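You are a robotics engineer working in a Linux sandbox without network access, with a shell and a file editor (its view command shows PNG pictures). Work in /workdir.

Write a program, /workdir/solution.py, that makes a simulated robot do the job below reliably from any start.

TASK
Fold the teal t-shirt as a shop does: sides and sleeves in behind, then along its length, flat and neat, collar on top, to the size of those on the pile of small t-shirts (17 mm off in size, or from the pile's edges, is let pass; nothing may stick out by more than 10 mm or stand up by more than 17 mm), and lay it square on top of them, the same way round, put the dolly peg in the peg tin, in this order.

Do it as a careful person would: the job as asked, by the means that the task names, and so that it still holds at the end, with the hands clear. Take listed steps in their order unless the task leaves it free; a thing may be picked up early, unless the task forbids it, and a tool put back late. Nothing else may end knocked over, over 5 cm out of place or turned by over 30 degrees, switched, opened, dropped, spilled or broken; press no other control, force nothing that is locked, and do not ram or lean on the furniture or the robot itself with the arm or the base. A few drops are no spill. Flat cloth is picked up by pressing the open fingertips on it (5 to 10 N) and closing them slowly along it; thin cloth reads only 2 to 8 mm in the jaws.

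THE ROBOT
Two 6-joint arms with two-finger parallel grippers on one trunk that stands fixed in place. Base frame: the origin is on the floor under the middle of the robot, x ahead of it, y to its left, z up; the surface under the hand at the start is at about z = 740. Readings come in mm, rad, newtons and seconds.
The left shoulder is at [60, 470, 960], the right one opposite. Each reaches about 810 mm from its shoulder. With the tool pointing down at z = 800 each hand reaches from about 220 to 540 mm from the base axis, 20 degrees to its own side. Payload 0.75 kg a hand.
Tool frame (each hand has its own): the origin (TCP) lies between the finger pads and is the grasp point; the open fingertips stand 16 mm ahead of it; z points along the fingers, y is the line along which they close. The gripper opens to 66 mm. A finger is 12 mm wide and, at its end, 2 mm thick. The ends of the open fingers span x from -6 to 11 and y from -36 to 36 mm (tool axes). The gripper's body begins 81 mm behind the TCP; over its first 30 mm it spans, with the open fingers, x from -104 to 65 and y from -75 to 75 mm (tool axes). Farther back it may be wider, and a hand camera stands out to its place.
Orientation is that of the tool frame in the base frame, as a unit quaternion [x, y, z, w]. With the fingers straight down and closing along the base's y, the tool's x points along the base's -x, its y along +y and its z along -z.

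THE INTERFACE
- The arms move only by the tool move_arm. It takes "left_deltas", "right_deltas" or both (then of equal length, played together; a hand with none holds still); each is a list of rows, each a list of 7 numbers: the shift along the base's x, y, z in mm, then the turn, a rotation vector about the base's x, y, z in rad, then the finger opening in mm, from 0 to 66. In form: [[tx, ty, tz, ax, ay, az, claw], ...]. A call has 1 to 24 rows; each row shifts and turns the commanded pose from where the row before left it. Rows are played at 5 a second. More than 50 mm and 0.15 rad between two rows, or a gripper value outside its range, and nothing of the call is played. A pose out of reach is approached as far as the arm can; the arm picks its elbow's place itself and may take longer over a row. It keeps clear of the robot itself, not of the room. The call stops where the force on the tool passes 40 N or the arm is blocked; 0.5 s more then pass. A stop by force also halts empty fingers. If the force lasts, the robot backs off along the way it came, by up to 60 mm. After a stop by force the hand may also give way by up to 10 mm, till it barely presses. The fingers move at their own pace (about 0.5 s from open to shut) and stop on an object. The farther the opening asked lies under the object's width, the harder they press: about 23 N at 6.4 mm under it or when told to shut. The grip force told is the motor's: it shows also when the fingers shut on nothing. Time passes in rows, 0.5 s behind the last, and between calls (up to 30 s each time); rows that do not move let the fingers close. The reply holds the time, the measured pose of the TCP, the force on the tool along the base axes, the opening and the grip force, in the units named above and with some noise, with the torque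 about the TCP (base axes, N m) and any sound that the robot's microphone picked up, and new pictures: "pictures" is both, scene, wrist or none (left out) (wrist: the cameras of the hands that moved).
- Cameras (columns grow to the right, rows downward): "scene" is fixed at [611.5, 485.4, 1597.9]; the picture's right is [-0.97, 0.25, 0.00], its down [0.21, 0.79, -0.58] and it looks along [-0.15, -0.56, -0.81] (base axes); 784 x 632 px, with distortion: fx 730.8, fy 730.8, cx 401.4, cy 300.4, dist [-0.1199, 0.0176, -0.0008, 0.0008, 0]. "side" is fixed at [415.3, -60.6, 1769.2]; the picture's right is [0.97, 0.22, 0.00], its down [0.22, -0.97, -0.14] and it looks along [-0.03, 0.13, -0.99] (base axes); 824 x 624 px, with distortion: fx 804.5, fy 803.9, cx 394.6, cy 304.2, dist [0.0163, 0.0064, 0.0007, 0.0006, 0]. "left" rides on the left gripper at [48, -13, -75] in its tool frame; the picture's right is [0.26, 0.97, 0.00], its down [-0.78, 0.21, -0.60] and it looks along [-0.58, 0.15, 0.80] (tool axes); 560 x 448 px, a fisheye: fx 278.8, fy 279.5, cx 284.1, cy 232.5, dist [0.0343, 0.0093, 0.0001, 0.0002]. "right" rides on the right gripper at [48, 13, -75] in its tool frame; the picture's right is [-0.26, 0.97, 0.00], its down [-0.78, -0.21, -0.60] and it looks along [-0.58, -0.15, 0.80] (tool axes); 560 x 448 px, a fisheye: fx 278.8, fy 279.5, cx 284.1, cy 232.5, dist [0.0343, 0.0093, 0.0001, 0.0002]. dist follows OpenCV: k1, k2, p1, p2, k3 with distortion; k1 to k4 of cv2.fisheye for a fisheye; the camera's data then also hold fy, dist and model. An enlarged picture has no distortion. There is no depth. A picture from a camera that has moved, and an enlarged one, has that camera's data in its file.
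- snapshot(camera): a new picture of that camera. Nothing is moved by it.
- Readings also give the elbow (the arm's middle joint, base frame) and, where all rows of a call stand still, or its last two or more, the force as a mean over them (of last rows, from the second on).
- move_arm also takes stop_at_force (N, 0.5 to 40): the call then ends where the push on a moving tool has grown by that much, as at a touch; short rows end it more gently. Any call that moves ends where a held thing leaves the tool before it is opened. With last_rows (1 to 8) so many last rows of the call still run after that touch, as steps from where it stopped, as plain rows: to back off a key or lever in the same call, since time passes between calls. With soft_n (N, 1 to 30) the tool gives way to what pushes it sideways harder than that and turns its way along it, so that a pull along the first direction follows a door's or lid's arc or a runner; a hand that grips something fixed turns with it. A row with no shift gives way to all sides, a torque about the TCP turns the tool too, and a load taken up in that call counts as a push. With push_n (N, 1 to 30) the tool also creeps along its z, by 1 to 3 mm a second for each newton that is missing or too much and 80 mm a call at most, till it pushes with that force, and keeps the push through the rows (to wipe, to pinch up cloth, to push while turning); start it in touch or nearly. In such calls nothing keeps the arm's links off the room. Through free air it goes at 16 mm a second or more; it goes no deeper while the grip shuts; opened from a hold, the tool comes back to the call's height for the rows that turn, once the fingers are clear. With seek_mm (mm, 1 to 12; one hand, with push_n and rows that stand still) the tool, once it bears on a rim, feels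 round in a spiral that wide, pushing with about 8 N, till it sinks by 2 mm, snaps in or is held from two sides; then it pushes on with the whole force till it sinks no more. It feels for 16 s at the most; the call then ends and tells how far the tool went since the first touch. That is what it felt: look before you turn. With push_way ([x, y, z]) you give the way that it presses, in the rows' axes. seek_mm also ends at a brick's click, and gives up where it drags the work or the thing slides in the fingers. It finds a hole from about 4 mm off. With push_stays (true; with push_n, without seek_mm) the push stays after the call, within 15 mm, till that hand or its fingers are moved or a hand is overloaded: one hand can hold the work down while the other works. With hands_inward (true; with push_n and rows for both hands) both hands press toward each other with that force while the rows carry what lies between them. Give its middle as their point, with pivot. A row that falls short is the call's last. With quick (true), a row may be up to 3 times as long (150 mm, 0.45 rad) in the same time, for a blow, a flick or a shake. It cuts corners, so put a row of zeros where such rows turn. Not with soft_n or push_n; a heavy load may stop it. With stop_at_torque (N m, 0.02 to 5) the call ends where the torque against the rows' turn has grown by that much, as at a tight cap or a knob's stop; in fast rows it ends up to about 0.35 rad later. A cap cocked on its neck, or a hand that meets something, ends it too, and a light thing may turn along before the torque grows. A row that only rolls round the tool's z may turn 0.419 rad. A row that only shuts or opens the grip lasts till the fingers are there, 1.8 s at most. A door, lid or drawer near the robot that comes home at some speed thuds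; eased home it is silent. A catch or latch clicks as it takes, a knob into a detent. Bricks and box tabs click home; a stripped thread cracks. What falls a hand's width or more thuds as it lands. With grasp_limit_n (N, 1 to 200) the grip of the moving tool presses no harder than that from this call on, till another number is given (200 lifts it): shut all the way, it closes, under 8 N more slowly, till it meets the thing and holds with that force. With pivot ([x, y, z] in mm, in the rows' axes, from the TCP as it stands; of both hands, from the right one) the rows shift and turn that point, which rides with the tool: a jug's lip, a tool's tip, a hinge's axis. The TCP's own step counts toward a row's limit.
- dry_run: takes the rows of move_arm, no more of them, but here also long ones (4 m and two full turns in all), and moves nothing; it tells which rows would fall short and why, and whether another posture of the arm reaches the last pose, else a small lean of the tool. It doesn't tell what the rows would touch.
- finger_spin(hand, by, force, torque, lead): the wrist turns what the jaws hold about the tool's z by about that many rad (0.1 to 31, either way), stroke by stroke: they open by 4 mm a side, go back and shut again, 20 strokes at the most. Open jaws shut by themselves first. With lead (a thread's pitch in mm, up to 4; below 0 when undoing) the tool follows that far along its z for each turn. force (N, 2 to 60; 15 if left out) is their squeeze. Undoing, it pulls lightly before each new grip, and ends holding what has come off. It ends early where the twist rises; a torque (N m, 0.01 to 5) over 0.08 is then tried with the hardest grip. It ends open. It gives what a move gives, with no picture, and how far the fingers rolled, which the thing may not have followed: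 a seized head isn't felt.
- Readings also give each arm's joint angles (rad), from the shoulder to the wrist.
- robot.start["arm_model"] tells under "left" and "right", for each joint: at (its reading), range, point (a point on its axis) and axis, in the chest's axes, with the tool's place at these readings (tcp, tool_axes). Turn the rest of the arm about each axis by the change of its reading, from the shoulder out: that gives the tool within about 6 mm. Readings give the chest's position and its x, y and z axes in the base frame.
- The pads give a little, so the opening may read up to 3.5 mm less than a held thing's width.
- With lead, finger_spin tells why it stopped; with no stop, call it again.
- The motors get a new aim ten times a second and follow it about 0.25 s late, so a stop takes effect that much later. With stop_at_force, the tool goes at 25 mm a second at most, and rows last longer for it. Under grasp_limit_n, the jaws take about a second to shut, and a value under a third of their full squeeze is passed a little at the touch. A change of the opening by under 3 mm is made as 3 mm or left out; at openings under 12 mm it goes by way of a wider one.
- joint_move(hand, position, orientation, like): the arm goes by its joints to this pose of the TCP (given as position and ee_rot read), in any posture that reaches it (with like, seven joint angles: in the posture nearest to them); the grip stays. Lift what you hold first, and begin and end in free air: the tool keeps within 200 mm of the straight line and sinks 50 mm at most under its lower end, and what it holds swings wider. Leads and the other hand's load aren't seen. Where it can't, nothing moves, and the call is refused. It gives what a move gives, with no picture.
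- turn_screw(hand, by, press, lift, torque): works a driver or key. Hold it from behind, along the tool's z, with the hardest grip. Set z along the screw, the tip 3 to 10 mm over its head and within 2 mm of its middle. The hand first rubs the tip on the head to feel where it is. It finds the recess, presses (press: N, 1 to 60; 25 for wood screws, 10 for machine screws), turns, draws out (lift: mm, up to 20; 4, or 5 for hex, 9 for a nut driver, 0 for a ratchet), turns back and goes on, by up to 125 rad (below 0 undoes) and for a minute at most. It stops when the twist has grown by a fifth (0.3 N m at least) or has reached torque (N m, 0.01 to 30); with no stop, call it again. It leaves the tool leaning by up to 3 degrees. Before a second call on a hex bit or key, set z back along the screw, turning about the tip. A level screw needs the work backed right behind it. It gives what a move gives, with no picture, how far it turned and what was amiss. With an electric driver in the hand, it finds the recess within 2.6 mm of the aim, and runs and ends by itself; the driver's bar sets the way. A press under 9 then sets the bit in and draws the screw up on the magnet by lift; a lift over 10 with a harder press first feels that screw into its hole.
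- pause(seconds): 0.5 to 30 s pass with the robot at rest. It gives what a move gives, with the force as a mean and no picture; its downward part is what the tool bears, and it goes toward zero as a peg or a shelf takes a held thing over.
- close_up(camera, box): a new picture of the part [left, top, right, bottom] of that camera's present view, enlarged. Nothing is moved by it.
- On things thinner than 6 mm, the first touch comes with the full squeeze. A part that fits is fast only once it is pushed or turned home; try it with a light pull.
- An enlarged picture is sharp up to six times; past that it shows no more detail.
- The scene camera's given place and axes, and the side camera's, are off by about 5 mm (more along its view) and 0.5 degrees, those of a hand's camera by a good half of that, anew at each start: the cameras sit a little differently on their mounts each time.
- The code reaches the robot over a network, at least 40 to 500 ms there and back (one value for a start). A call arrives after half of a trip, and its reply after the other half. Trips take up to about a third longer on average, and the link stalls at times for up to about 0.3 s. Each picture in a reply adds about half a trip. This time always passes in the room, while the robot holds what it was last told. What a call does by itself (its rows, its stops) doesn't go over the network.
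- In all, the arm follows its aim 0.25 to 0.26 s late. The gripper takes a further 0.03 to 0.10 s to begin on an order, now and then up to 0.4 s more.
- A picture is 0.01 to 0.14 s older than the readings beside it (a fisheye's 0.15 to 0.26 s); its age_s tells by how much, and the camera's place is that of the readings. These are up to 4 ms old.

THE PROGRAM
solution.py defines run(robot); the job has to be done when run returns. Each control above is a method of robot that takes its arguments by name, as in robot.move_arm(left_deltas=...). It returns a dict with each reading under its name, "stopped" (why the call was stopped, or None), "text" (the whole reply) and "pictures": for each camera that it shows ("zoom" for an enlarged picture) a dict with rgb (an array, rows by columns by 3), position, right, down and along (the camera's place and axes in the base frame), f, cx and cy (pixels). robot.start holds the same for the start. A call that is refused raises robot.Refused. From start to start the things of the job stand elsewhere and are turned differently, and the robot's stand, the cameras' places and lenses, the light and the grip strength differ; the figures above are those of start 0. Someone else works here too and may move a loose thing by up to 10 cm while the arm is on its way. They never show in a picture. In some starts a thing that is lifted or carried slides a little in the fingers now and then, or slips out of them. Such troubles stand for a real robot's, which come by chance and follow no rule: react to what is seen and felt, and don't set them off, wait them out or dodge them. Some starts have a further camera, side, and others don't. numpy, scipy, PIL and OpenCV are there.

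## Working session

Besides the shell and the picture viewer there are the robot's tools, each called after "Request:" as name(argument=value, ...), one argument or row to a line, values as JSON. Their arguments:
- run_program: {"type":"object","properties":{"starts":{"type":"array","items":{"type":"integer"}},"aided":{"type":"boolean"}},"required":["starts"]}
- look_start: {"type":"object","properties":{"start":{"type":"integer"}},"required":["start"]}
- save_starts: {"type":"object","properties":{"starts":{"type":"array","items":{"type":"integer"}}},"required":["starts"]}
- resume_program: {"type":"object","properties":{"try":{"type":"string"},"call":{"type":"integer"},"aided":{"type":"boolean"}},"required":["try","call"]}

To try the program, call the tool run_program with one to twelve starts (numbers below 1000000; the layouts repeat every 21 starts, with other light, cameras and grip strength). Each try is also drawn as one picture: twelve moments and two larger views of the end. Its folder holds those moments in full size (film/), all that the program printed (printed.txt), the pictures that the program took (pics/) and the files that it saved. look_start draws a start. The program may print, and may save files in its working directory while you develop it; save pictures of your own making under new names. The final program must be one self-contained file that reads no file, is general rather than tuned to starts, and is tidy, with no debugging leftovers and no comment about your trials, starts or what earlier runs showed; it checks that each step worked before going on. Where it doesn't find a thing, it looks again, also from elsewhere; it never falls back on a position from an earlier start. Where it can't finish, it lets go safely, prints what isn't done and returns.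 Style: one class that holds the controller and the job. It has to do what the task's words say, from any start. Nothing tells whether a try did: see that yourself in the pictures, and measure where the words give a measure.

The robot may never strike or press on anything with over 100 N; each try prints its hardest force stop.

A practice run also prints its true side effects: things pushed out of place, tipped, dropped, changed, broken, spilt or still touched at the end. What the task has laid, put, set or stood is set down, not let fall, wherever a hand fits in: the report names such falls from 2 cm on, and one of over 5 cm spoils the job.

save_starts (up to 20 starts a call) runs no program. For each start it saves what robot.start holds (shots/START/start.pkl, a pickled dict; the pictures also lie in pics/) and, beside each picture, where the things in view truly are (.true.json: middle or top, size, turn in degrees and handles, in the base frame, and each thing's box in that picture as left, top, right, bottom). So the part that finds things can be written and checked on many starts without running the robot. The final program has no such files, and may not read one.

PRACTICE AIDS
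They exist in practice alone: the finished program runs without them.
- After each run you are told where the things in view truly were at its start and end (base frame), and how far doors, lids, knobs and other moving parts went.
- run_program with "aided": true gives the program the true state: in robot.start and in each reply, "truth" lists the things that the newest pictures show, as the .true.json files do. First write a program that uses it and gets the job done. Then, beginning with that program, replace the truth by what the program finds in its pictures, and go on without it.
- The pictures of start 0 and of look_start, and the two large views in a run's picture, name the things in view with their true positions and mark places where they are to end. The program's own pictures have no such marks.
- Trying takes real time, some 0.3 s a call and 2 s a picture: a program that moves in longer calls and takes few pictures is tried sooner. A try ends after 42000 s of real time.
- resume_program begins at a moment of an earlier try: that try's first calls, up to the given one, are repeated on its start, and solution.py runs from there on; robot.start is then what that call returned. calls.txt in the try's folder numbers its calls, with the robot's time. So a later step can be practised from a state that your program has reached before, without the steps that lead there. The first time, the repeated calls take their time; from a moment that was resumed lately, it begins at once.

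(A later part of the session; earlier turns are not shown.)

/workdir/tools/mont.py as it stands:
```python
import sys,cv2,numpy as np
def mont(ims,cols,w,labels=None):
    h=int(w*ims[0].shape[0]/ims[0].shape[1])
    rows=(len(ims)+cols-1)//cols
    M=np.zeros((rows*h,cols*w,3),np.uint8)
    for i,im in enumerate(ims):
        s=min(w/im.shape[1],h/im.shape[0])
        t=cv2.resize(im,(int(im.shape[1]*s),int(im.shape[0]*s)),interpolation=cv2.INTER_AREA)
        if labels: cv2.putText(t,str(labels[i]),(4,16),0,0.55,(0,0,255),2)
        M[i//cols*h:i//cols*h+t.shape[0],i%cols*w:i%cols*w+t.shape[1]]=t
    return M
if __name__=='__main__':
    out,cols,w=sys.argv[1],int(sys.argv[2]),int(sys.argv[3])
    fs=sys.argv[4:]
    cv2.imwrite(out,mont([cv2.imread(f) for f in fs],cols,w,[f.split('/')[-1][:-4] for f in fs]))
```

Request:
run_program(
  starts=[0,6,7,10],
  aided=true,
)

```text
start 0: the program ran to its end; ended at 82 s after 60 calls; force stops 0; side effects: child tee is still touched; picture: runs/005_start0/film.png
truly, at the start (base frame, mm): teal t-shirt middle [537.0, -149.0, 766.0], its own corners (two of the hem, then the upper outer ends) [[555.0, -156.0, 741.0], [524.0, -97.0, 741.0], [503.0, -60.0, 745.0], [600.0, -225.0, 741.0]], the middle of its top edge [542.0, -34.0, 741.0], 24% lying open; dolly peg middle [365.0, -16.0, 747.0], turned -144.0 degrees; peg tin top [659.0, 114.0, 744.0], turned -96.0 degrees; peg tin middle [659.0, 114.0, 765.0], turned -96.0 degrees
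truly, at the end (base frame, mm): teal t-shirt middle [385.0, -394.0, 762.0], its own corners (two of the hem, then the upper outer ends) [[392.0, -260.0, 742.0], [343.0, -226.0, 752.0], [322.0, -390.0, 742.0], [462.0, -380.0, 741.0]], the middle of its top edge [395.0, -551.0, 786.0], 32% lying open; dolly peg middle [365.0, -16.0, 747.0], turned -144.0 degrees; peg tin top [659.0, 114.0, 744.0], turned -96.0 degrees; folded yellow t-shirt middle [522.0, -538.0, 750.0], turned -60.0 degrees; folded orange t-shirt middle [528.0, -538.0, 792.0], turned -57.0 degrees; folded grey t-shirt middle [530.0, -539.0, 771.0], turned -57.0 degrees
 l:[ 402.1   49.2 1203.3] e=[ 2.1 -0.8  3.3] F=[-6.2  8.  -6.4] gap=66.1
#18 t=21.0 real=3  l:[ 405.9   45.8 1193. ] e=[ 5.9 -4.2 -7. ] F=[ 1.4 -2.5  0.3] gap=66.1
#20 t=22.7 real=1  l:[ 456.5  143.4 1094.8] e=[ 6.5 -6.6 -5.2] F=[10.  -8.8  4.7] gap=66.1
#22 t=25.6 real=2  l:[ 455.1  146.5 1087.2] e=[  5.1  -3.5 -12.8] F=[ 13.7 -11.3   6.7] gap=66.1
#24 t=28.2 real=2  l:[ 337.3  145.4 1093.1] e=[ 7.3 -4.6 -6.9] F=[  9.7 -11.4   5.3] gap=66.1
#26 t=30.7 real=2  l:[ 332.9  477.7 1053. ] e=[ 2.9 -2.3  3. ] F=[ 8.6 -0.9  4.4] gap=66.1
#27 t=33.4 real=3  r:[ 329.  -152.7 1100.6] e=[-1.  -2.7  0.6] F=[-7.  -7.4 -6.5] gap=66.1
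#29 t=35.6 real=2  r:[ 330.3 -150.4 1101.8] e=[ 0.3 -0.4  1.8] F=[-6.3 -8.4 -5.7] gap=66.1
#31 t=37.3 real=2  r:[ 330.2 -150.4  957. ] e=[ 0.2 -0.4  7. ] F=[1.1 0.6 3.7] gap=66.1
#33 t=39.2 real=1  r:[ 427.8 -251.   945. ] e=[-2.2 -1.  -5. ] F=[7.1 4.9 0. ] gap=66.1
#35 t=41.2 real=1  r:[ 302.8 -248.9 1074.4] e=[ 2.8  1.1 -5.6] F=[ 0.8  0.6 -4.2] gap=66.1
#37 t=43.2 real=1  r:[ 401.3  -53.9 1199.7] e=[ 1.3 -3.9 -0.3] F=[ -8.8 -10.8 -10.1] gap=66.1
#39 t=46.1 real=2  r:[ 402.8  -49.9 1201.1] e=[2.8 0.1 1.1] F=[-5.5 -8.2 -6. ] gap=66.1
#41 t=49.0 real=2  r:[ 402.8  -49.4 1200. ] e=[2.8 0.6 0. ] F=[-1.9 -2.1 -1.7] gap=66.1
#43 t=50.9 real=1  r:[ 453.9 -144.4 1092.7] e=[ 3.9  5.6 -7.3] F=[8.6 7.7 5.5] gap=66.1
#45 t=53.7 real=2  r:[ 453.9 -146.2 1086.9] e=[  3.9   3.8 -13.1] F=[9.3 8.3 4.8] gap=66.1
#47 t=56.4 real=2  r:[ 336.5 -146.7 1092.9] e=[ 6.5  3.3 -7.1] F=[9.3 9.7 4.6] gap=66.1
#49 t=59.2 real=2  r:[ 326.2 -558.2 1084.3] e=[-3.8  1.8  4.3] F=[-6.   1.7 -4.6] gap=66.1
#50 t=63.5 real=9  r:[537.1 -43.2 773.6] e=[-0.6 -2.4  4.6] F=[3.4 2.4 2.9] gap=66.1
#51 t=66.7 real=48  r:[543.9 -36.7 754.9] e=[  6.2   4.1 -14.1] F=[-12.6 -11.8   7.7] gap=2.7
["right joints allow a turn about the tool's z of: [2.967, -2.967]"]
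#52 t=70.8 real=62  r:[ 391.5  -48.1 1358.5] e=[ 11.5  11.9 -21.5] F=[ 7.9  8.7 11.7] gap=2.5
#53 t=73.8 real=36  l:[ 301.1  332.4 1059.5] e=[1.1 2.4 9.5] F=[3.2 0.3 3.4] gap=66.1
   shirt [[426.0, -61.0, 965.0], [368.0, -42.0, 973.0], [335.0, -64.0, 1148.0], [425.0, 44.0, 1144.0]] [383.0, -19.0, 1373.0] 0.12 1378.0
#56 t=79.0 real=69  r:[ 394.4 -554.8  799. ] e=[-5.6  5.2 -1. ] F=[-7.2  1.6  1.1] gap=2.5
#57 t=81.0 real=34  l:[ 331.8  153.8 1103.6] e=[1.8 3.8 3.6] F=[-6.9  8.7 -6.5] gap=66.1
   shirt [[392.0, -260.0, 742.0], [343.0, -226.0, 752.0], [322.0, -390.0, 742.0], [462.0, -380.0, 741.0]] [395.0, -551.0, 786.0] 0.32 815.0

start 6: the program ran to its end; ended at 75 s after 60 calls; force stops 0; side effects: child tee is still touched; picture: runs/005_start6/film.png
truly, at the start (base frame, mm): teal t-shirt middle [494.0, -134.0, 766.0], its own corners (two of the hem, then the upper outer ends) [[512.0, -139.0, 741.0], [475.0, -84.0, 741.0], [451.0, -49.0, 745.0], [564.0, -204.0, 741.0]], the middle of its top edge [488.0, -19.0, 741.0], 24% lying open; dolly peg middle [295.0, 24.0, 747.0], turned -158.0 degrees; peg tin top [654.0, 105.0, 744.0], turned -112.0 degrees; peg tin middle [654.0, 105.0, 765.0], turned -112.0 degrees
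truly, at the end (base frame, mm): teal t-shirt middle [383.0, -346.0, 762.0], its own corners (two of the hem, then the upper outer ends) [[372.0, -362.0, 744.0], [363.0, -194.0, 741.0], [392.0, -192.0, 741.0], [389.0, -560.0, 742.0]], the middle of its top edge [433.0, -321.0, 775.0], 32% lying open; dolly peg middle [295.0, 24.0, 747.0], turned -158.0 degrees; peg tin top [654.0, 105.0, 744.0], turned -112.0 degrees; folded orange t-shirt middle [540.0, -505.0, 792.0], turned -107.0 degrees; folded grey t-shirt middle [549.0, -513.0, 771.0], turned -106.0 degrees; folded yellow t-shirt middle [544.0, -505.0, 750.0], turned -109.0 degrees
50.2 1201.2] e=[2.1 0.2 1.2] F=[ -9.1  10.7 -10.4] gap=65.9
#18 t=19.5 real=2  l:[ 403.1   49.  1197.4] e=[ 3.1 -1.  -2.6] F=[-2.4  4.6 -3.8] gap=65.9
#20 t=20.9 real=1  l:[ 454.   146.  1090.4] e=[ 4.  -4.  -9.6] F=[10.7 -8.3  4.5] gap=65.9
#22 t=23.6 real=2  l:[ 453.9  147.3 1086.3] e=[  3.9  -2.7 -13.7] F=[11.5 -9.1  6.1] gap=65.9
#24 t=26.1 real=2  l:[ 336.3  147.2 1092.6] e=[ 6.3 -2.8 -7.4] F=[ 9.  -9.3  4.2] gap=65.9
#26 t=28.4 real=2  l:[ 332.3  477.5 1052.7] e=[ 2.3 -2.5  2.7] F=[8.  0.6 3.4] gap=65.9
#27 t=30.9 real=2  r:[ 330.1 -154.3 1101.7] e=[ 0.1 -4.3  1.7] F=[-7.1 -7.3 -7.8] gap=65.9
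#29 t=33.0 real=2  r:[ 329.3 -151.8 1101.8] e=[-0.7 -1.8  1.8] F=[-6.9 -9.  -6. ] gap=65.9
#31 t=34.5 real=1  r:[ 329.8 -151.3  957.9] e=[-0.2 -1.3  7.9] F=[0.9 0.6 4.5] gap=65.9
#33 t=36.2 real=1  r:[ 427.6 -251.2  942.3] e=[-2.4 -1.2 -7.7] F=[ 7.7  5.4 -0.1] gap=65.9
#35 t=37.9 real=1  r:[ 302.1 -251.  1073.3] e=[ 2.1 -1.  -6.7] F=[ 0.4 -1.7 -5.3] gap=65.9
#37 t=39.8 real=2  r:[ 399.9  -53.  1199.2] e=[-0.1 -3.  -0.8] F=[ -8.  -10.4  -9.9] gap=65.9
#39 t=42.5 real=2  r:[ 401.9  -50.6 1201. ] e=[ 1.9 -0.6  1. ] F=[ -8.4 -11.  -12.1] gap=65.9
#41 t=45.2 real=2  r:[ 402.5  -49.4 1198.5] e=[ 2.5  0.6 -1.5] F=[3.3 5.1 6.5] gap=65.9
#43 t=46.7 real=1  r:[ 452.5 -145.6 1089.3] e=[  2.5   4.4 -10.7] F=[10.8  9.7  6.9] gap=65.9
#45 t=49.3 real=2  r:[ 453.3 -147.8 1086.3] e=[  3.3   2.2 -13.7] F=[8.1 6.5 2.4] gap=65.9
#47 t=51.8 real=2  r:[ 336.1 -146.8 1092. ] e=[ 6.1  3.2 -8. ] F=[9.3 9.2 3.7] gap=65.9
#49 t=54.5 real=2  r:[ 327.1 -558.  1084.6] e=[-2.9  2.   4.6] F=[-6.2  2.  -3.8] gap=65.9
#50 t=58.1 real=6  r:[ 584.6 -213.9  775.2] e=[-1.3 -3.2  5.2] F=[4.6 0.8 2.5] gap=65.9
#51 t=60.5 real=32  r:[ 584.2 -213.6  760.4] e=[-1.7 -2.9 -9.6] F=[-14.1  -7.5   9.4] gap=2.4
["right joints allow a turn about the tool's z of: [2.967, -2.967]"]
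#52 t=64.7 real=55  r:[ 392.4  -45.7 1352.4] e=[ 12.4  14.3 -27.6] F=[ 0.3  0.1 -5.4] gap=2.4
#53 t=67.6 real=34  l:[ 299.9  332.4 1058. ] e=[-0.1  2.4  8. ] F=[0.1 0.7 4.4] gap=65.9
   shirt [[442.0, -108.0, 1060.0], [398.0, -47.0, 895.0], [393.0, -22.0, 897.0], [438.0, -57.0, 1332.0]] [370.0, 27.0, 1124.0] 0.14 1361.0
#56 t=72.4 real=73  r:[ 395.9 -554.4  797.6] e=[-4.1  5.6 -2.4] F=[-6.5  2.4  3.6] gap=2.4
#57 t=74.2 real=33  l:[ 330.5  153.  1103.1] e=[0.5 3.  3.1] F=[-5.4  7.1 -6.1] gap=65.9
   shirt [[372.0, -362.0, 744.0], [363.0, -194.0, 741.0], [392.0, -192.0, 741.0], [389.0, -560.0, 742.0]] [433.0, -321.0, 775.0] 0.32 802.0

start 7: the program ran to its end; ended at 91 s after 60 calls; force stops 0; side effects: child tee is still touched; picture: runs/005_start7/film.png
truly, at the start (base frame, mm): teal t-shirt middle [522.0, -88.0, 766.0], its own corners (two of the hem, then the upper outer ends) [[540.0, -90.0, 741.0], [495.0, -42.0, 741.0], [465.0, -12.0, 745.0], [602.0, -145.0, 741.0]], the middle of its top edge [496.0, 24.0, 741.0], 24% lying open; dolly peg middle [338.0, 143.0, 747.0], turned 146.0 degrees; peg tin top [586.0, 206.0, 744.0], turned -104.0 degrees; peg tin middle [586.0, 206.0, 765.0], turned -104.0 degrees
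truly, at the end (base frame, mm): teal t-shirt middle [410.0, -395.0, 756.0], its own corners (two of the hem, then the upper outer ends) [[446.0, -408.0, 774.0], [429.0, -482.0, 783.0], [457.0, -260.0, 761.0], [336.0, -272.0, 741.0]], the middle of its top edge [446.0, -246.0, 758.0], 30% lying open; dolly peg middle [338.0, 143.0, 747.0], turned 146.0 degrees; peg tin top [586.0, 206.0, 744.0], turned -104.0 degrees; folded orange t-shirt middle [509.0, -618.0, 792.0], turned -68.0 degrees; folded yellow t-shirt middle [512.0, -615.0, 750.0], turned -69.0 degrees; folded grey t-shirt middle [520.0, -620.0, 771.0], turned -67.0 degrees; peg tin middle [586.0, 206.0, 765.0], turned -104.0 degrees
 t=21.1 real=3  l:[ 402.8   50.8 1201.1] e=[2.8 0.8 1.1] F=[ -9.5  11.7 -11.4] gap=65.9
#18 t=24.3 real=2  l:[ 402.6   49.5 1199. ] e=[ 2.6 -0.5 -1. ] F=[-8.1  9.9 -9.8] gap=65.9
#20 t=26.4 real=1  l:[ 454.1  145.8 1091.5] e=[ 4.1 -4.2 -8.5] F=[ 9.3 -6.6  5. ] gap=65.9
#22 t=29.6 real=2  l:[ 454.   147.  1086.5] e=[  4.   -3.  -13.5] F=[11.1 -9.7  5.8] gap=65.9
#24 t=32.6 real=2  l:[ 336.5  147.5 1091.5] e=[ 6.5 -2.5 -8.5] F=[ 6.5 -8.2  2.3] gap=65.9
#26 t=35.4 real=2  l:[ 333.1  477.7 1053.2] e=[ 3.1 -2.3  3.2] F=[7.9 0.8 3.3] gap=65.9
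#27 t=38.2 real=2  r:[ 330.3 -153.1 1103.2] e=[ 0.3 -3.1  3.2] F=[-6.1 -6.8 -6.6] gap=65.9
#29 t=40.8 real=2  r:[ 331.1 -150.8 1102.9] e=[ 1.1 -0.8  2.9] F=[0.  0.  1.4] gap=65.9
#31 t=42.8 real=1  r:[ 328.9 -151.6  959.6] e=[-1.1 -1.6  9.6] F=[0.7 2.1 3.7] gap=65.9
#33 t=45.1 real=2  r:[ 427.5 -252.1  944.4] e=[-2.5 -2.1 -5.6] F=[ 8.6  5.2 -0.4] gap=65.9
#35 t=47.4 real=1  r:[ 303.4 -250.3 1077. ] e=[ 3.4 -0.3 -3. ] F=[-0.7 -1.5 -5. ] gap=65.9
#37 t=49.8 real=2  r:[ 399.1  -53.6 1199.6] e=[-0.9 -3.6 -0.4] F=[-7.9 -9.5 -8.3] gap=65.9
#39 t=53.0 real=2  r:[ 401.9  -50.7 1200. ] e=[ 1.9 -0.7  0. ] F=[4.2 4.1 6.7] gap=65.9
#41 t=56.3 real=2  r:[ 402.3  -50.6 1201.6] e=[ 2.3 -0.6  1.6] F=[-6.  -8.4 -7.1] gap=65.9
#43 t=58.4 real=1  r:[ 452.8 -148.7 1089. ] e=[  2.8   1.3 -11. ] F=[7.5 7.4 4.1] gap=65.9
#45 t=61.6 real=2  r:[ 452.1 -149.3 1089.7] e=[  2.1   0.7 -10.3] F=[2.4 2.5 0.3] gap=65.9
#47 t=64.7 real=2  r:[ 336.9 -148.2 1094. ] e=[ 6.9  1.8 -6. ] F=[7.1 6.3 2.7] gap=65.9
#49 t=67.9 real=2  r:[ 327.5 -558.8 1083.7] e=[-2.5  1.2  3.7] F=[-5.8  1.2 -2.7] gap=65.9
#50 t=71.9 real=7  r:[420.  -82.2 775.6] e=[ 0.1 -2.9  5.6] F=[2.6 2.2 3.3] gap=65.9
#51 t=74.7 real=35  r:[420.4 -81.4 761.5] e=[ 0.5 -2.1 -8.5] F=[-2.4 -3.3  9.7] gap=3.5
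["right joints allow a turn about the tool's z of: [2.967, -2.967]"]
#52 t=79.0 real=57  r:[ 390.6  -47.7 1351.1] e=[ 10.6  12.3 -28.9] F=[ 0.2  0.5 -3.6] gap=3.5
#53 t=82.2 real=40  l:[ 301.   333.9 1059.1] e=[1.  3.9 9.1] F=[-0.9  1.4  3.6] gap=65.9
   shirt [[416.0, 60.0, 1205.0], [375.0, 4.0, 1297.0], [438.0, 24.0, 1017.0], [370.0, -82.0, 949.0]] [437.0, 7.0, 984.0] 0.12 1366.0
#56 t=87.9 real=73  r:[ 395.1 -554.3  797.2] e=[-4.9  5.7 -2.8] F=[-6.2  1.3  2.3] gap=3.5
#57 t=90.0 real=41  l:[ 331.   154.1 1104.2] e=[1.  4.1 4.2] F=[-6.1  7.1 -5.2] gap=65.9
   shirt [[446.0, -408.0, 774.0], [429.0, -482.0, 783.0], [457.0, -260.0, 761.0], [336.0, -272.0, 741.0]] [446.0, -246.0, 758.0] 0.3 800.0

start 10: the program ran to its end; ended at 85 s after 60 calls; force stops 1, the hardest at 44 N; side effects: child tee is still touched; picture: runs/005_start10/film.png
truly, at the start (base frame, mm): teal t-shirt middle [408.0, -205.0, 766.0], its own corners (two of the hem, then the upper outer ends) [[425.0, -212.0, 741.0], [396.0, -153.0, 741.0], [376.0, -115.0, 745.0], [469.0, -283.0, 741.0]], the middle of its top edge [416.0, -90.0, 741.0], 24% lying open; dolly peg middle [353.0, 100.0, 747.0], turned 126.0 degrees; peg tin top [545.0, 59.0, 744.0], turned -64.0 degrees; peg tin middle [545.0, 59.0, 765.0], turned -64.0 degrees
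truly, at the end (base frame, mm): teal t-shirt middle [433.0, -471.0, 779.0], its own corners (two of the hem, then the upper outer ends) [[428.0, -452.0, 745.0], [390.0, -430.0, 741.0], [406.0, -381.0, 741.0], [424.0, -457.0, 741.0]], the middle of its top edge [378.0, -369.0, 752.0], 19% lying open; dolly peg middle [353.0, 100.0, 747.0], turned 126.0 degrees; peg tin top [545.0, 59.0, 744.0], turned -64.0 degrees; folded orange t-shirt middle [382.0, -643.0, 793.0], turned -75.0 degrees; folded grey t-shirt middle [393.0, -640.0, 771.0], turned -74.0 degrees; folded yellow t-shirt middle [386.0, -634.0, 750.0], turned -76.0 degrees; peg tin middle [545.0, 59.0, 765.0], turned -64.0 degrees

#26 t=32.3 real=2  l:[ 334.2  477.4 1052.7] e=[ 4.2 -2.6  2.7] F=[7.5 0.4 4.7] gap=65.9
#27 t=35.0 real=2  r:[ 329.5 -155.7 1100.4] e=[-0.5 -5.7  0.4] F=[-6.9 -7.7 -7.3] gap=65.9
#29 t=37.7 real=2  r:[ 330.3 -151.2 1101.8] e=[ 0.3 -1.2  1.8] F=[-5.8 -7.6 -4.9] gap=65.9
#31 t=39.5 real=1  r:[ 332.6 -150.8  958.1] e=[ 2.6 -0.8  8.1] F=[0.4 0.5 4.1] gap=65.9
#33 t=41.5 real=1  r:[ 430.3 -250.5  939.6] e=[  0.3  -0.5 -10.4] F=[ 8.8  5.1 -0.7] gap=65.9
#35 t=43.6 real=1  r:[ 305.1 -251.1 1070.7] e=[ 5.1 -1.1 -9.3] F=[ 1.1  0.6 -4.1] gap=65.9
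#37 t=45.8 real=2  r:[ 402.5  -52.6 1199. ] e=[ 2.5 -2.6 -1. ] F=[ -7.6 -10.2  -9.4] gap=65.9
#39 t=48.8 real=2  r:[ 402.4  -49.3 1201.4] e=[2.4 0.7 1.4] F=[2.8 3.5 5.6] gap=65.9
#41 t=52.0 real=2  r:[ 401.8  -49.4 1201. ] e=[1.8 0.6 1. ] F=[0.8 0.7 4.3] gap=65.9
#43 t=53.8 real=1  r:[ 456.4 -144.3 1090.9] e=[ 6.4  5.7 -9.1] F=[9.9 7.5 3.6] gap=65.9
#45 t=57.1 real=2  r:[ 454.6 -146.4 1083.2] e=[  4.6   3.6 -16.8] F=[12.5 10.1  5.8] gap=65.9
#47 t=59.9 real=2  r:[ 336.5 -146.1 1090.3] e=[ 6.5  3.9 -9.7] F=[ 8.5 10.   5. ] gap=65.9
#49 t=63.0 real=2  r:[ 326.1 -557.8 1085.2] e=[-3.9  2.2  5.2] F=[-7.2  3.1 -3.2] gap=65.9
#50 t=66.1 real=5  r:[ 351.1 -266.4  778. ] e=[1.  1.6 8. ] F=[1.3 1.4 4. ] gap=65.9
#51 t=68.9 real=40  r:[ 351.2 -266.2  761.8] e=[ 1.1  1.8 -8.2] F=[-1.6 -0.4 10.9] gap=3.5
["right joints allow a turn about the tool's z of: [2.967, -2.967]"]
#52 t=73.2 real=80  r:[ 384.2  -57.  1369.9] e=[  4.2   3.  -10.1] F=[-5.  -5.6 -6.4] gap=3.5
#53 t=76.3 real=73  l:[ 302.   331.1 1058.7] e=[2.  1.1 8.7] F=[1.  2.  4.8] gap=65.9
   shirt [[446.0, -41.0, 1221.0], [390.0, -30.0, 1208.0], [412.0, -18.0, 1144.0], [472.0, -31.0, 1168.0]] [340.0, 26.0, 1198.0] 0.14 1398.0
#56 t=81.9 real=112 stopped in row 20 (right hand): the force on the tool passed its limit at 44 N (the readings are from after the stop); the commanded pose is now the measured one r:[ 412.5 -540.5  823.5] e=[12.5 19.5 23.5] F=[ 8.8 -1.8  2.1] gap=3.4
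    ["right joints allow a turn about the tool's z of: [2.967, -2.967]", 'stops so far: 1, the hardest at 44 N', 'stopped in row 20 (right hand): the force on the tool passed its limit at 44 N (the readings are from after the stop); the commanded pose is now the measured one']
#57 t=84.2 real=42  l:[ 333.5  149.6 1107.5] e=[ 3.5 -0.4  7.5] F=[-8.1  9.9 -9.4] gap=65.9
   shirt [[428.0, -452.0, 745.0], [390.0, -430.0, 741.0], [406.0, -381.0, 741.0], [424.0, -457.0, 741.0]] [378.0, -369.0, 752.0] 0.19 866.0
```

```bash
ls /workdir/runs
```

```text
003_start1
004_start0
005_start0
005_start10
005_start6
005_start7
```

```bash
cd /workdir; ls runs/005_start0/pics | grep png | tail -14; python3 tools/mont.py view/m1.png 4 480 runs/005_start{0,6,7}/pics/{054_left,058_left,059_side,060_scene}.png
```

```text
047_right.png
050_right.png
052_right.png
055_right.png
057_right.png
060_right.png
061_right.png
063_scene.png
065_left.png
066_side.png
067_scene.png
069_left.png
070_side.png
071_scene.png[ WARN:0@0.007] global loadsave.cpp:275 findDecoder imread_('runs/005_start0/pics/054_left.png'): can't open/read file: check file path/integrity
[ WARN:0@0.007] global loadsave.cpp:275 findDecoder imread_('runs/005_start0/pics/058_left.png'): can't open/read file: check file path/integrity
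[ WARN:0@0.007] global loadsave.cpp:275 findDecoder imread_('runs/005_start0/pics/059_side.png'): can't open/read file: check file path/integrity
[ WARN:0@0.007] global loadsave.cpp:275 findDecoder imread_('runs/005_start0/pics/060_scene.png'): can't open/read file: check file path/integrity
[ WARN:0@0.008] global loadsave.cpp:275 findDecoder imread_('runs/005_start6/pics/054_left.png'): can't open/read file: check file path/integrity
[ WARN:0@0.008] global loadsave.cpp:275 findDecoder imread_('runs/005_start6/pics/058_left.png'): can't open/read file: check file path/integrity
[ WARN:0@0.008] global loadsave.cpp:275 findDecoder imread_('runs/005_start6/pics/059_side.png'): can't open/read file: check file path/integrity
[ WARN:0@0.008] global loadsave.cpp:275 findDecoder imread_('runs/005_start6/pics/060_scene.png'): can't open/read file: check file path/integrity
[ WARN:0@0.008] global loadsave.cpp:275 findDecoder imread_('runs/005_start7/pics/054_left.png'): can't open/read file: check file path/integrity
[ WARN:0@0.008] global loadsave.cpp:275 findDecoder imread_('runs/005_start7/pics/058_left.png'): can't open/read file: check file path/integrity
[ WARN:0@0.008] global loadsave.cpp:275 findDecoder imread_('runs/005_start7/pics/059_side.png'): can't open/read file: check file path/integrity
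[ WARN:0@0.008] global loadsave.cpp:275 findDecoder imread_('runs/005_start7/pics/060_scene.png'): can't open/read file: check file path/integrity
Traceback (most recent call last):
  File "/workdir/tools/mont.py", line 15, in <module>
    cv2.imwrite(out,mont([cv2.imread(f) for f in fs],cols,w,[f.split('/')[-1][:-4] for f in fs]))
                    ~~~~^^^^^^^^^^^^^^^^^^^^^^^^^^^^^^^^^^^^^^^^^^^^^^^^^^^^^^^^^^^^^^^^^^^^^^^^
  File "/workdir/tools/mont.py", line 3, in mont
    h=int(w*ims[0].shape[0]/ims[0].shape[1])
            ^^^^^^^^^^^^
AttributeError: 'NoneType' object has no attribute 'shape'
```

View /workdir/view/m1.png

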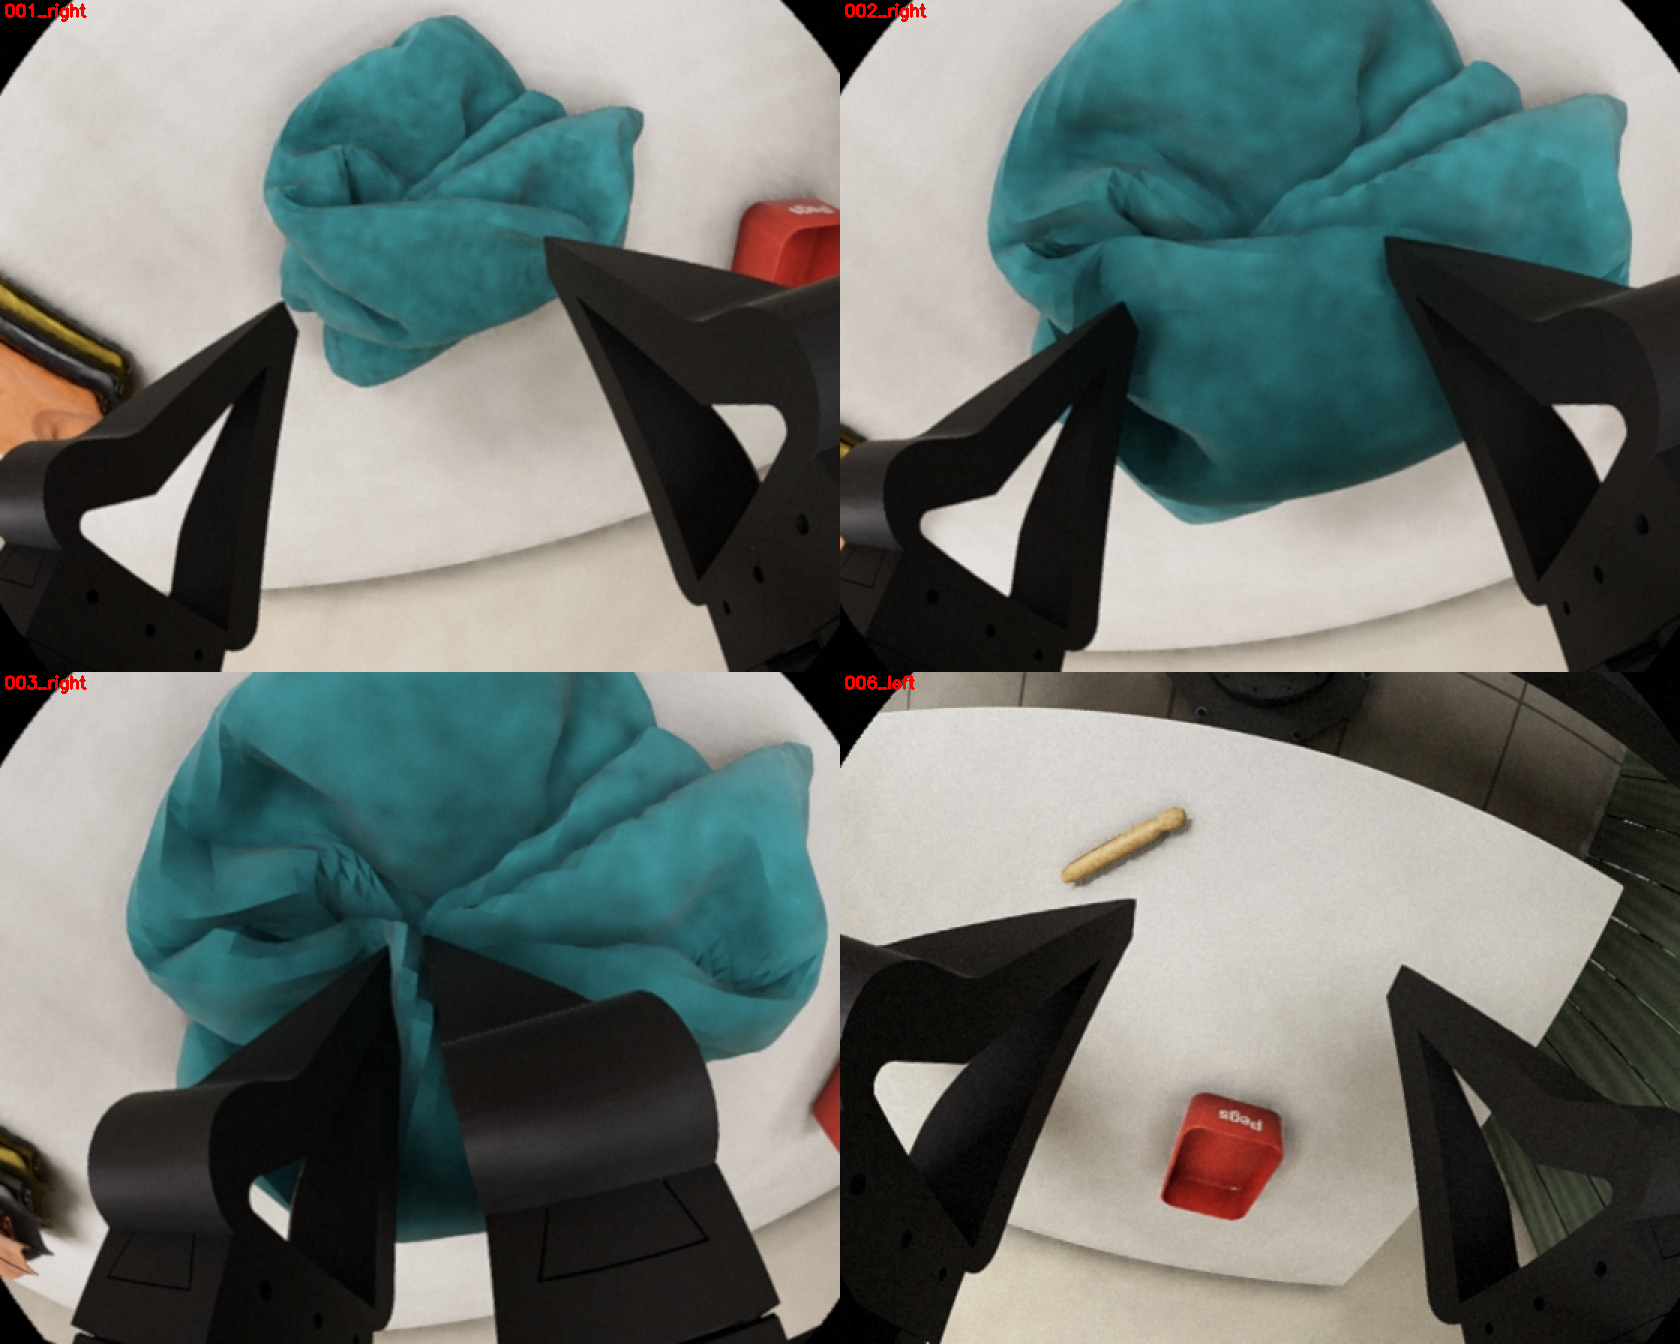

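```bash
cd /workdir; python3 tools/mont.py view/m1.png 4 450 runs/005_start{0,6,7}/pics/{061_right,065_left,066_side,071_scene}.png
```

```text
[ WARN:0@0.050] global loadsave.cpp:275 findDecoder imread_('runs/005_start6/pics/061_right.png'): can't open/read file: check file path/integrity
[ WARN:0@0.050] global loadsave.cpp:275 findDecoder imread_('runs/005_start6/pics/065_left.png'): can't open/read file: check file path/integrity
[ WARN:0@0.050] global loadsave.cpp:275 findDecoder imread_('runs/005_start6/pics/066_side.png'): can't open/read file: check file path/integrity
[ WARN:0@0.050] global loadsave.cpp:275 findDecoder imread_('runs/005_start6/pics/071_scene.png'): can't open/read file: check file path/integrity
[ WARN:0@0.056] global loadsave.cpp:275 findDecoder imread_('runs/005_start7/pics/065_left.png'): can't open/read file: check file path/integrity
[ WARN:0@0.056] global loadsave.cpp:275 findDecoder imread_('runs/005_start7/pics/066_side.png'): can't open/read file: check file path/integrity
[ WARN:0@0.056] global loadsave.cpp:275 findDecoder imread_('runs/005_start7/pics/071_scene.png'): can't open/read file: check file path/integrity
Traceback (most recent call last):
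  File "/workdir/tools/mont.py", line 15, in <module>
    cv2.imwrite(out,mont([cv2.imread(f) for f in fs],cols,w,[f.split('/')[-1][:-4] for f in fs]))
                    ~~~~^^^^^^^^^^^^^^^^^^^^^^^^^^^^^^^^^^^^^^^^^^^^^^^^^^^^^^^^^^^^^^^^^^^^^^^^
  File "/workdir/tools/mont.py", line 7, in mont
    s=min(w/im.shape[1],h/im.shape[0])
            ^^^^^^^^
AttributeError: 'NoneType' object has no attribute 'shape'
```

View /workdir/view/m1.png

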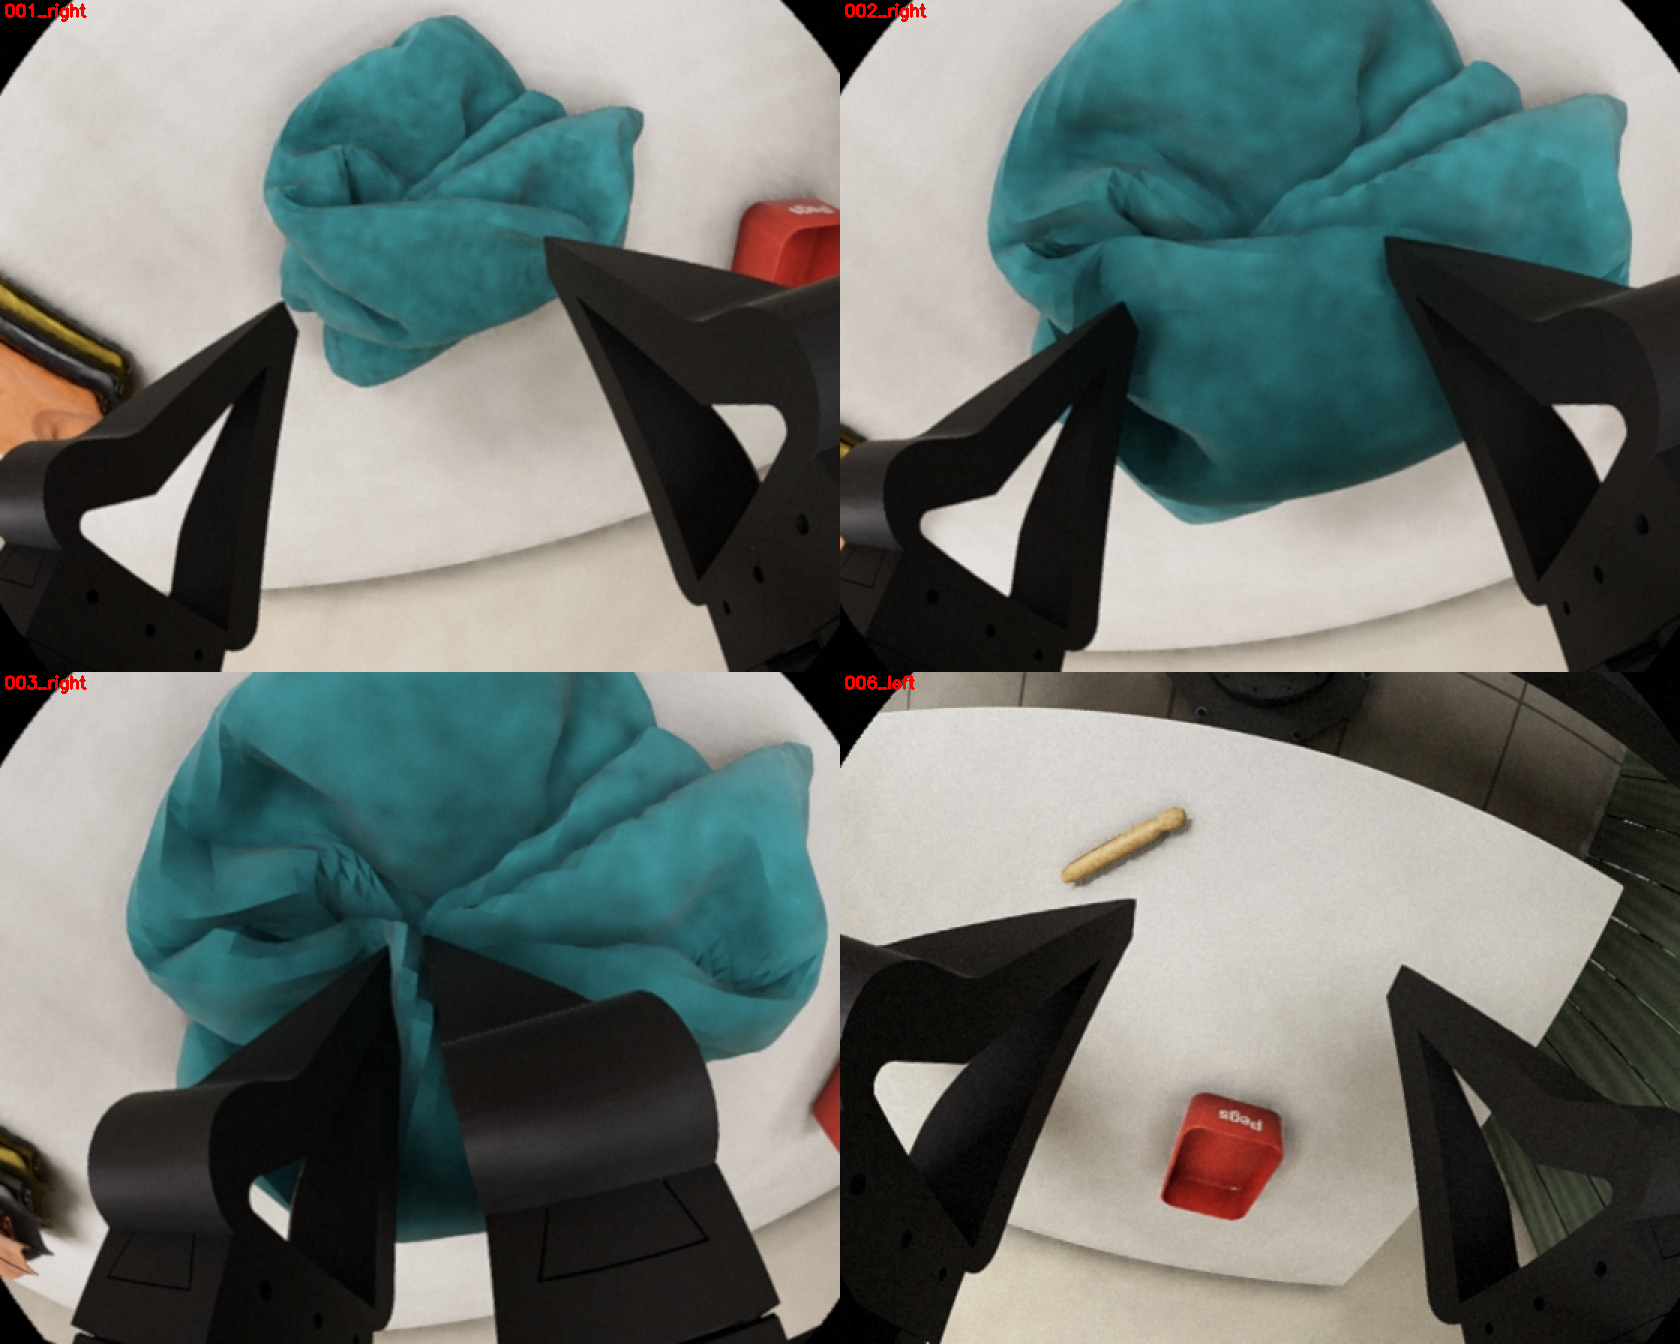

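```bash
cd /workdir; rm view/m1.png; F=""; for s in 0 6 7; do F="$F $(ls runs/005_start$s/pics/*.png | tail -8 | sed -n '1p;3p;4p;8p')"; done; python3 tools/mont.py view/m1.png 4 450 $F
```

```text
(no output)
```

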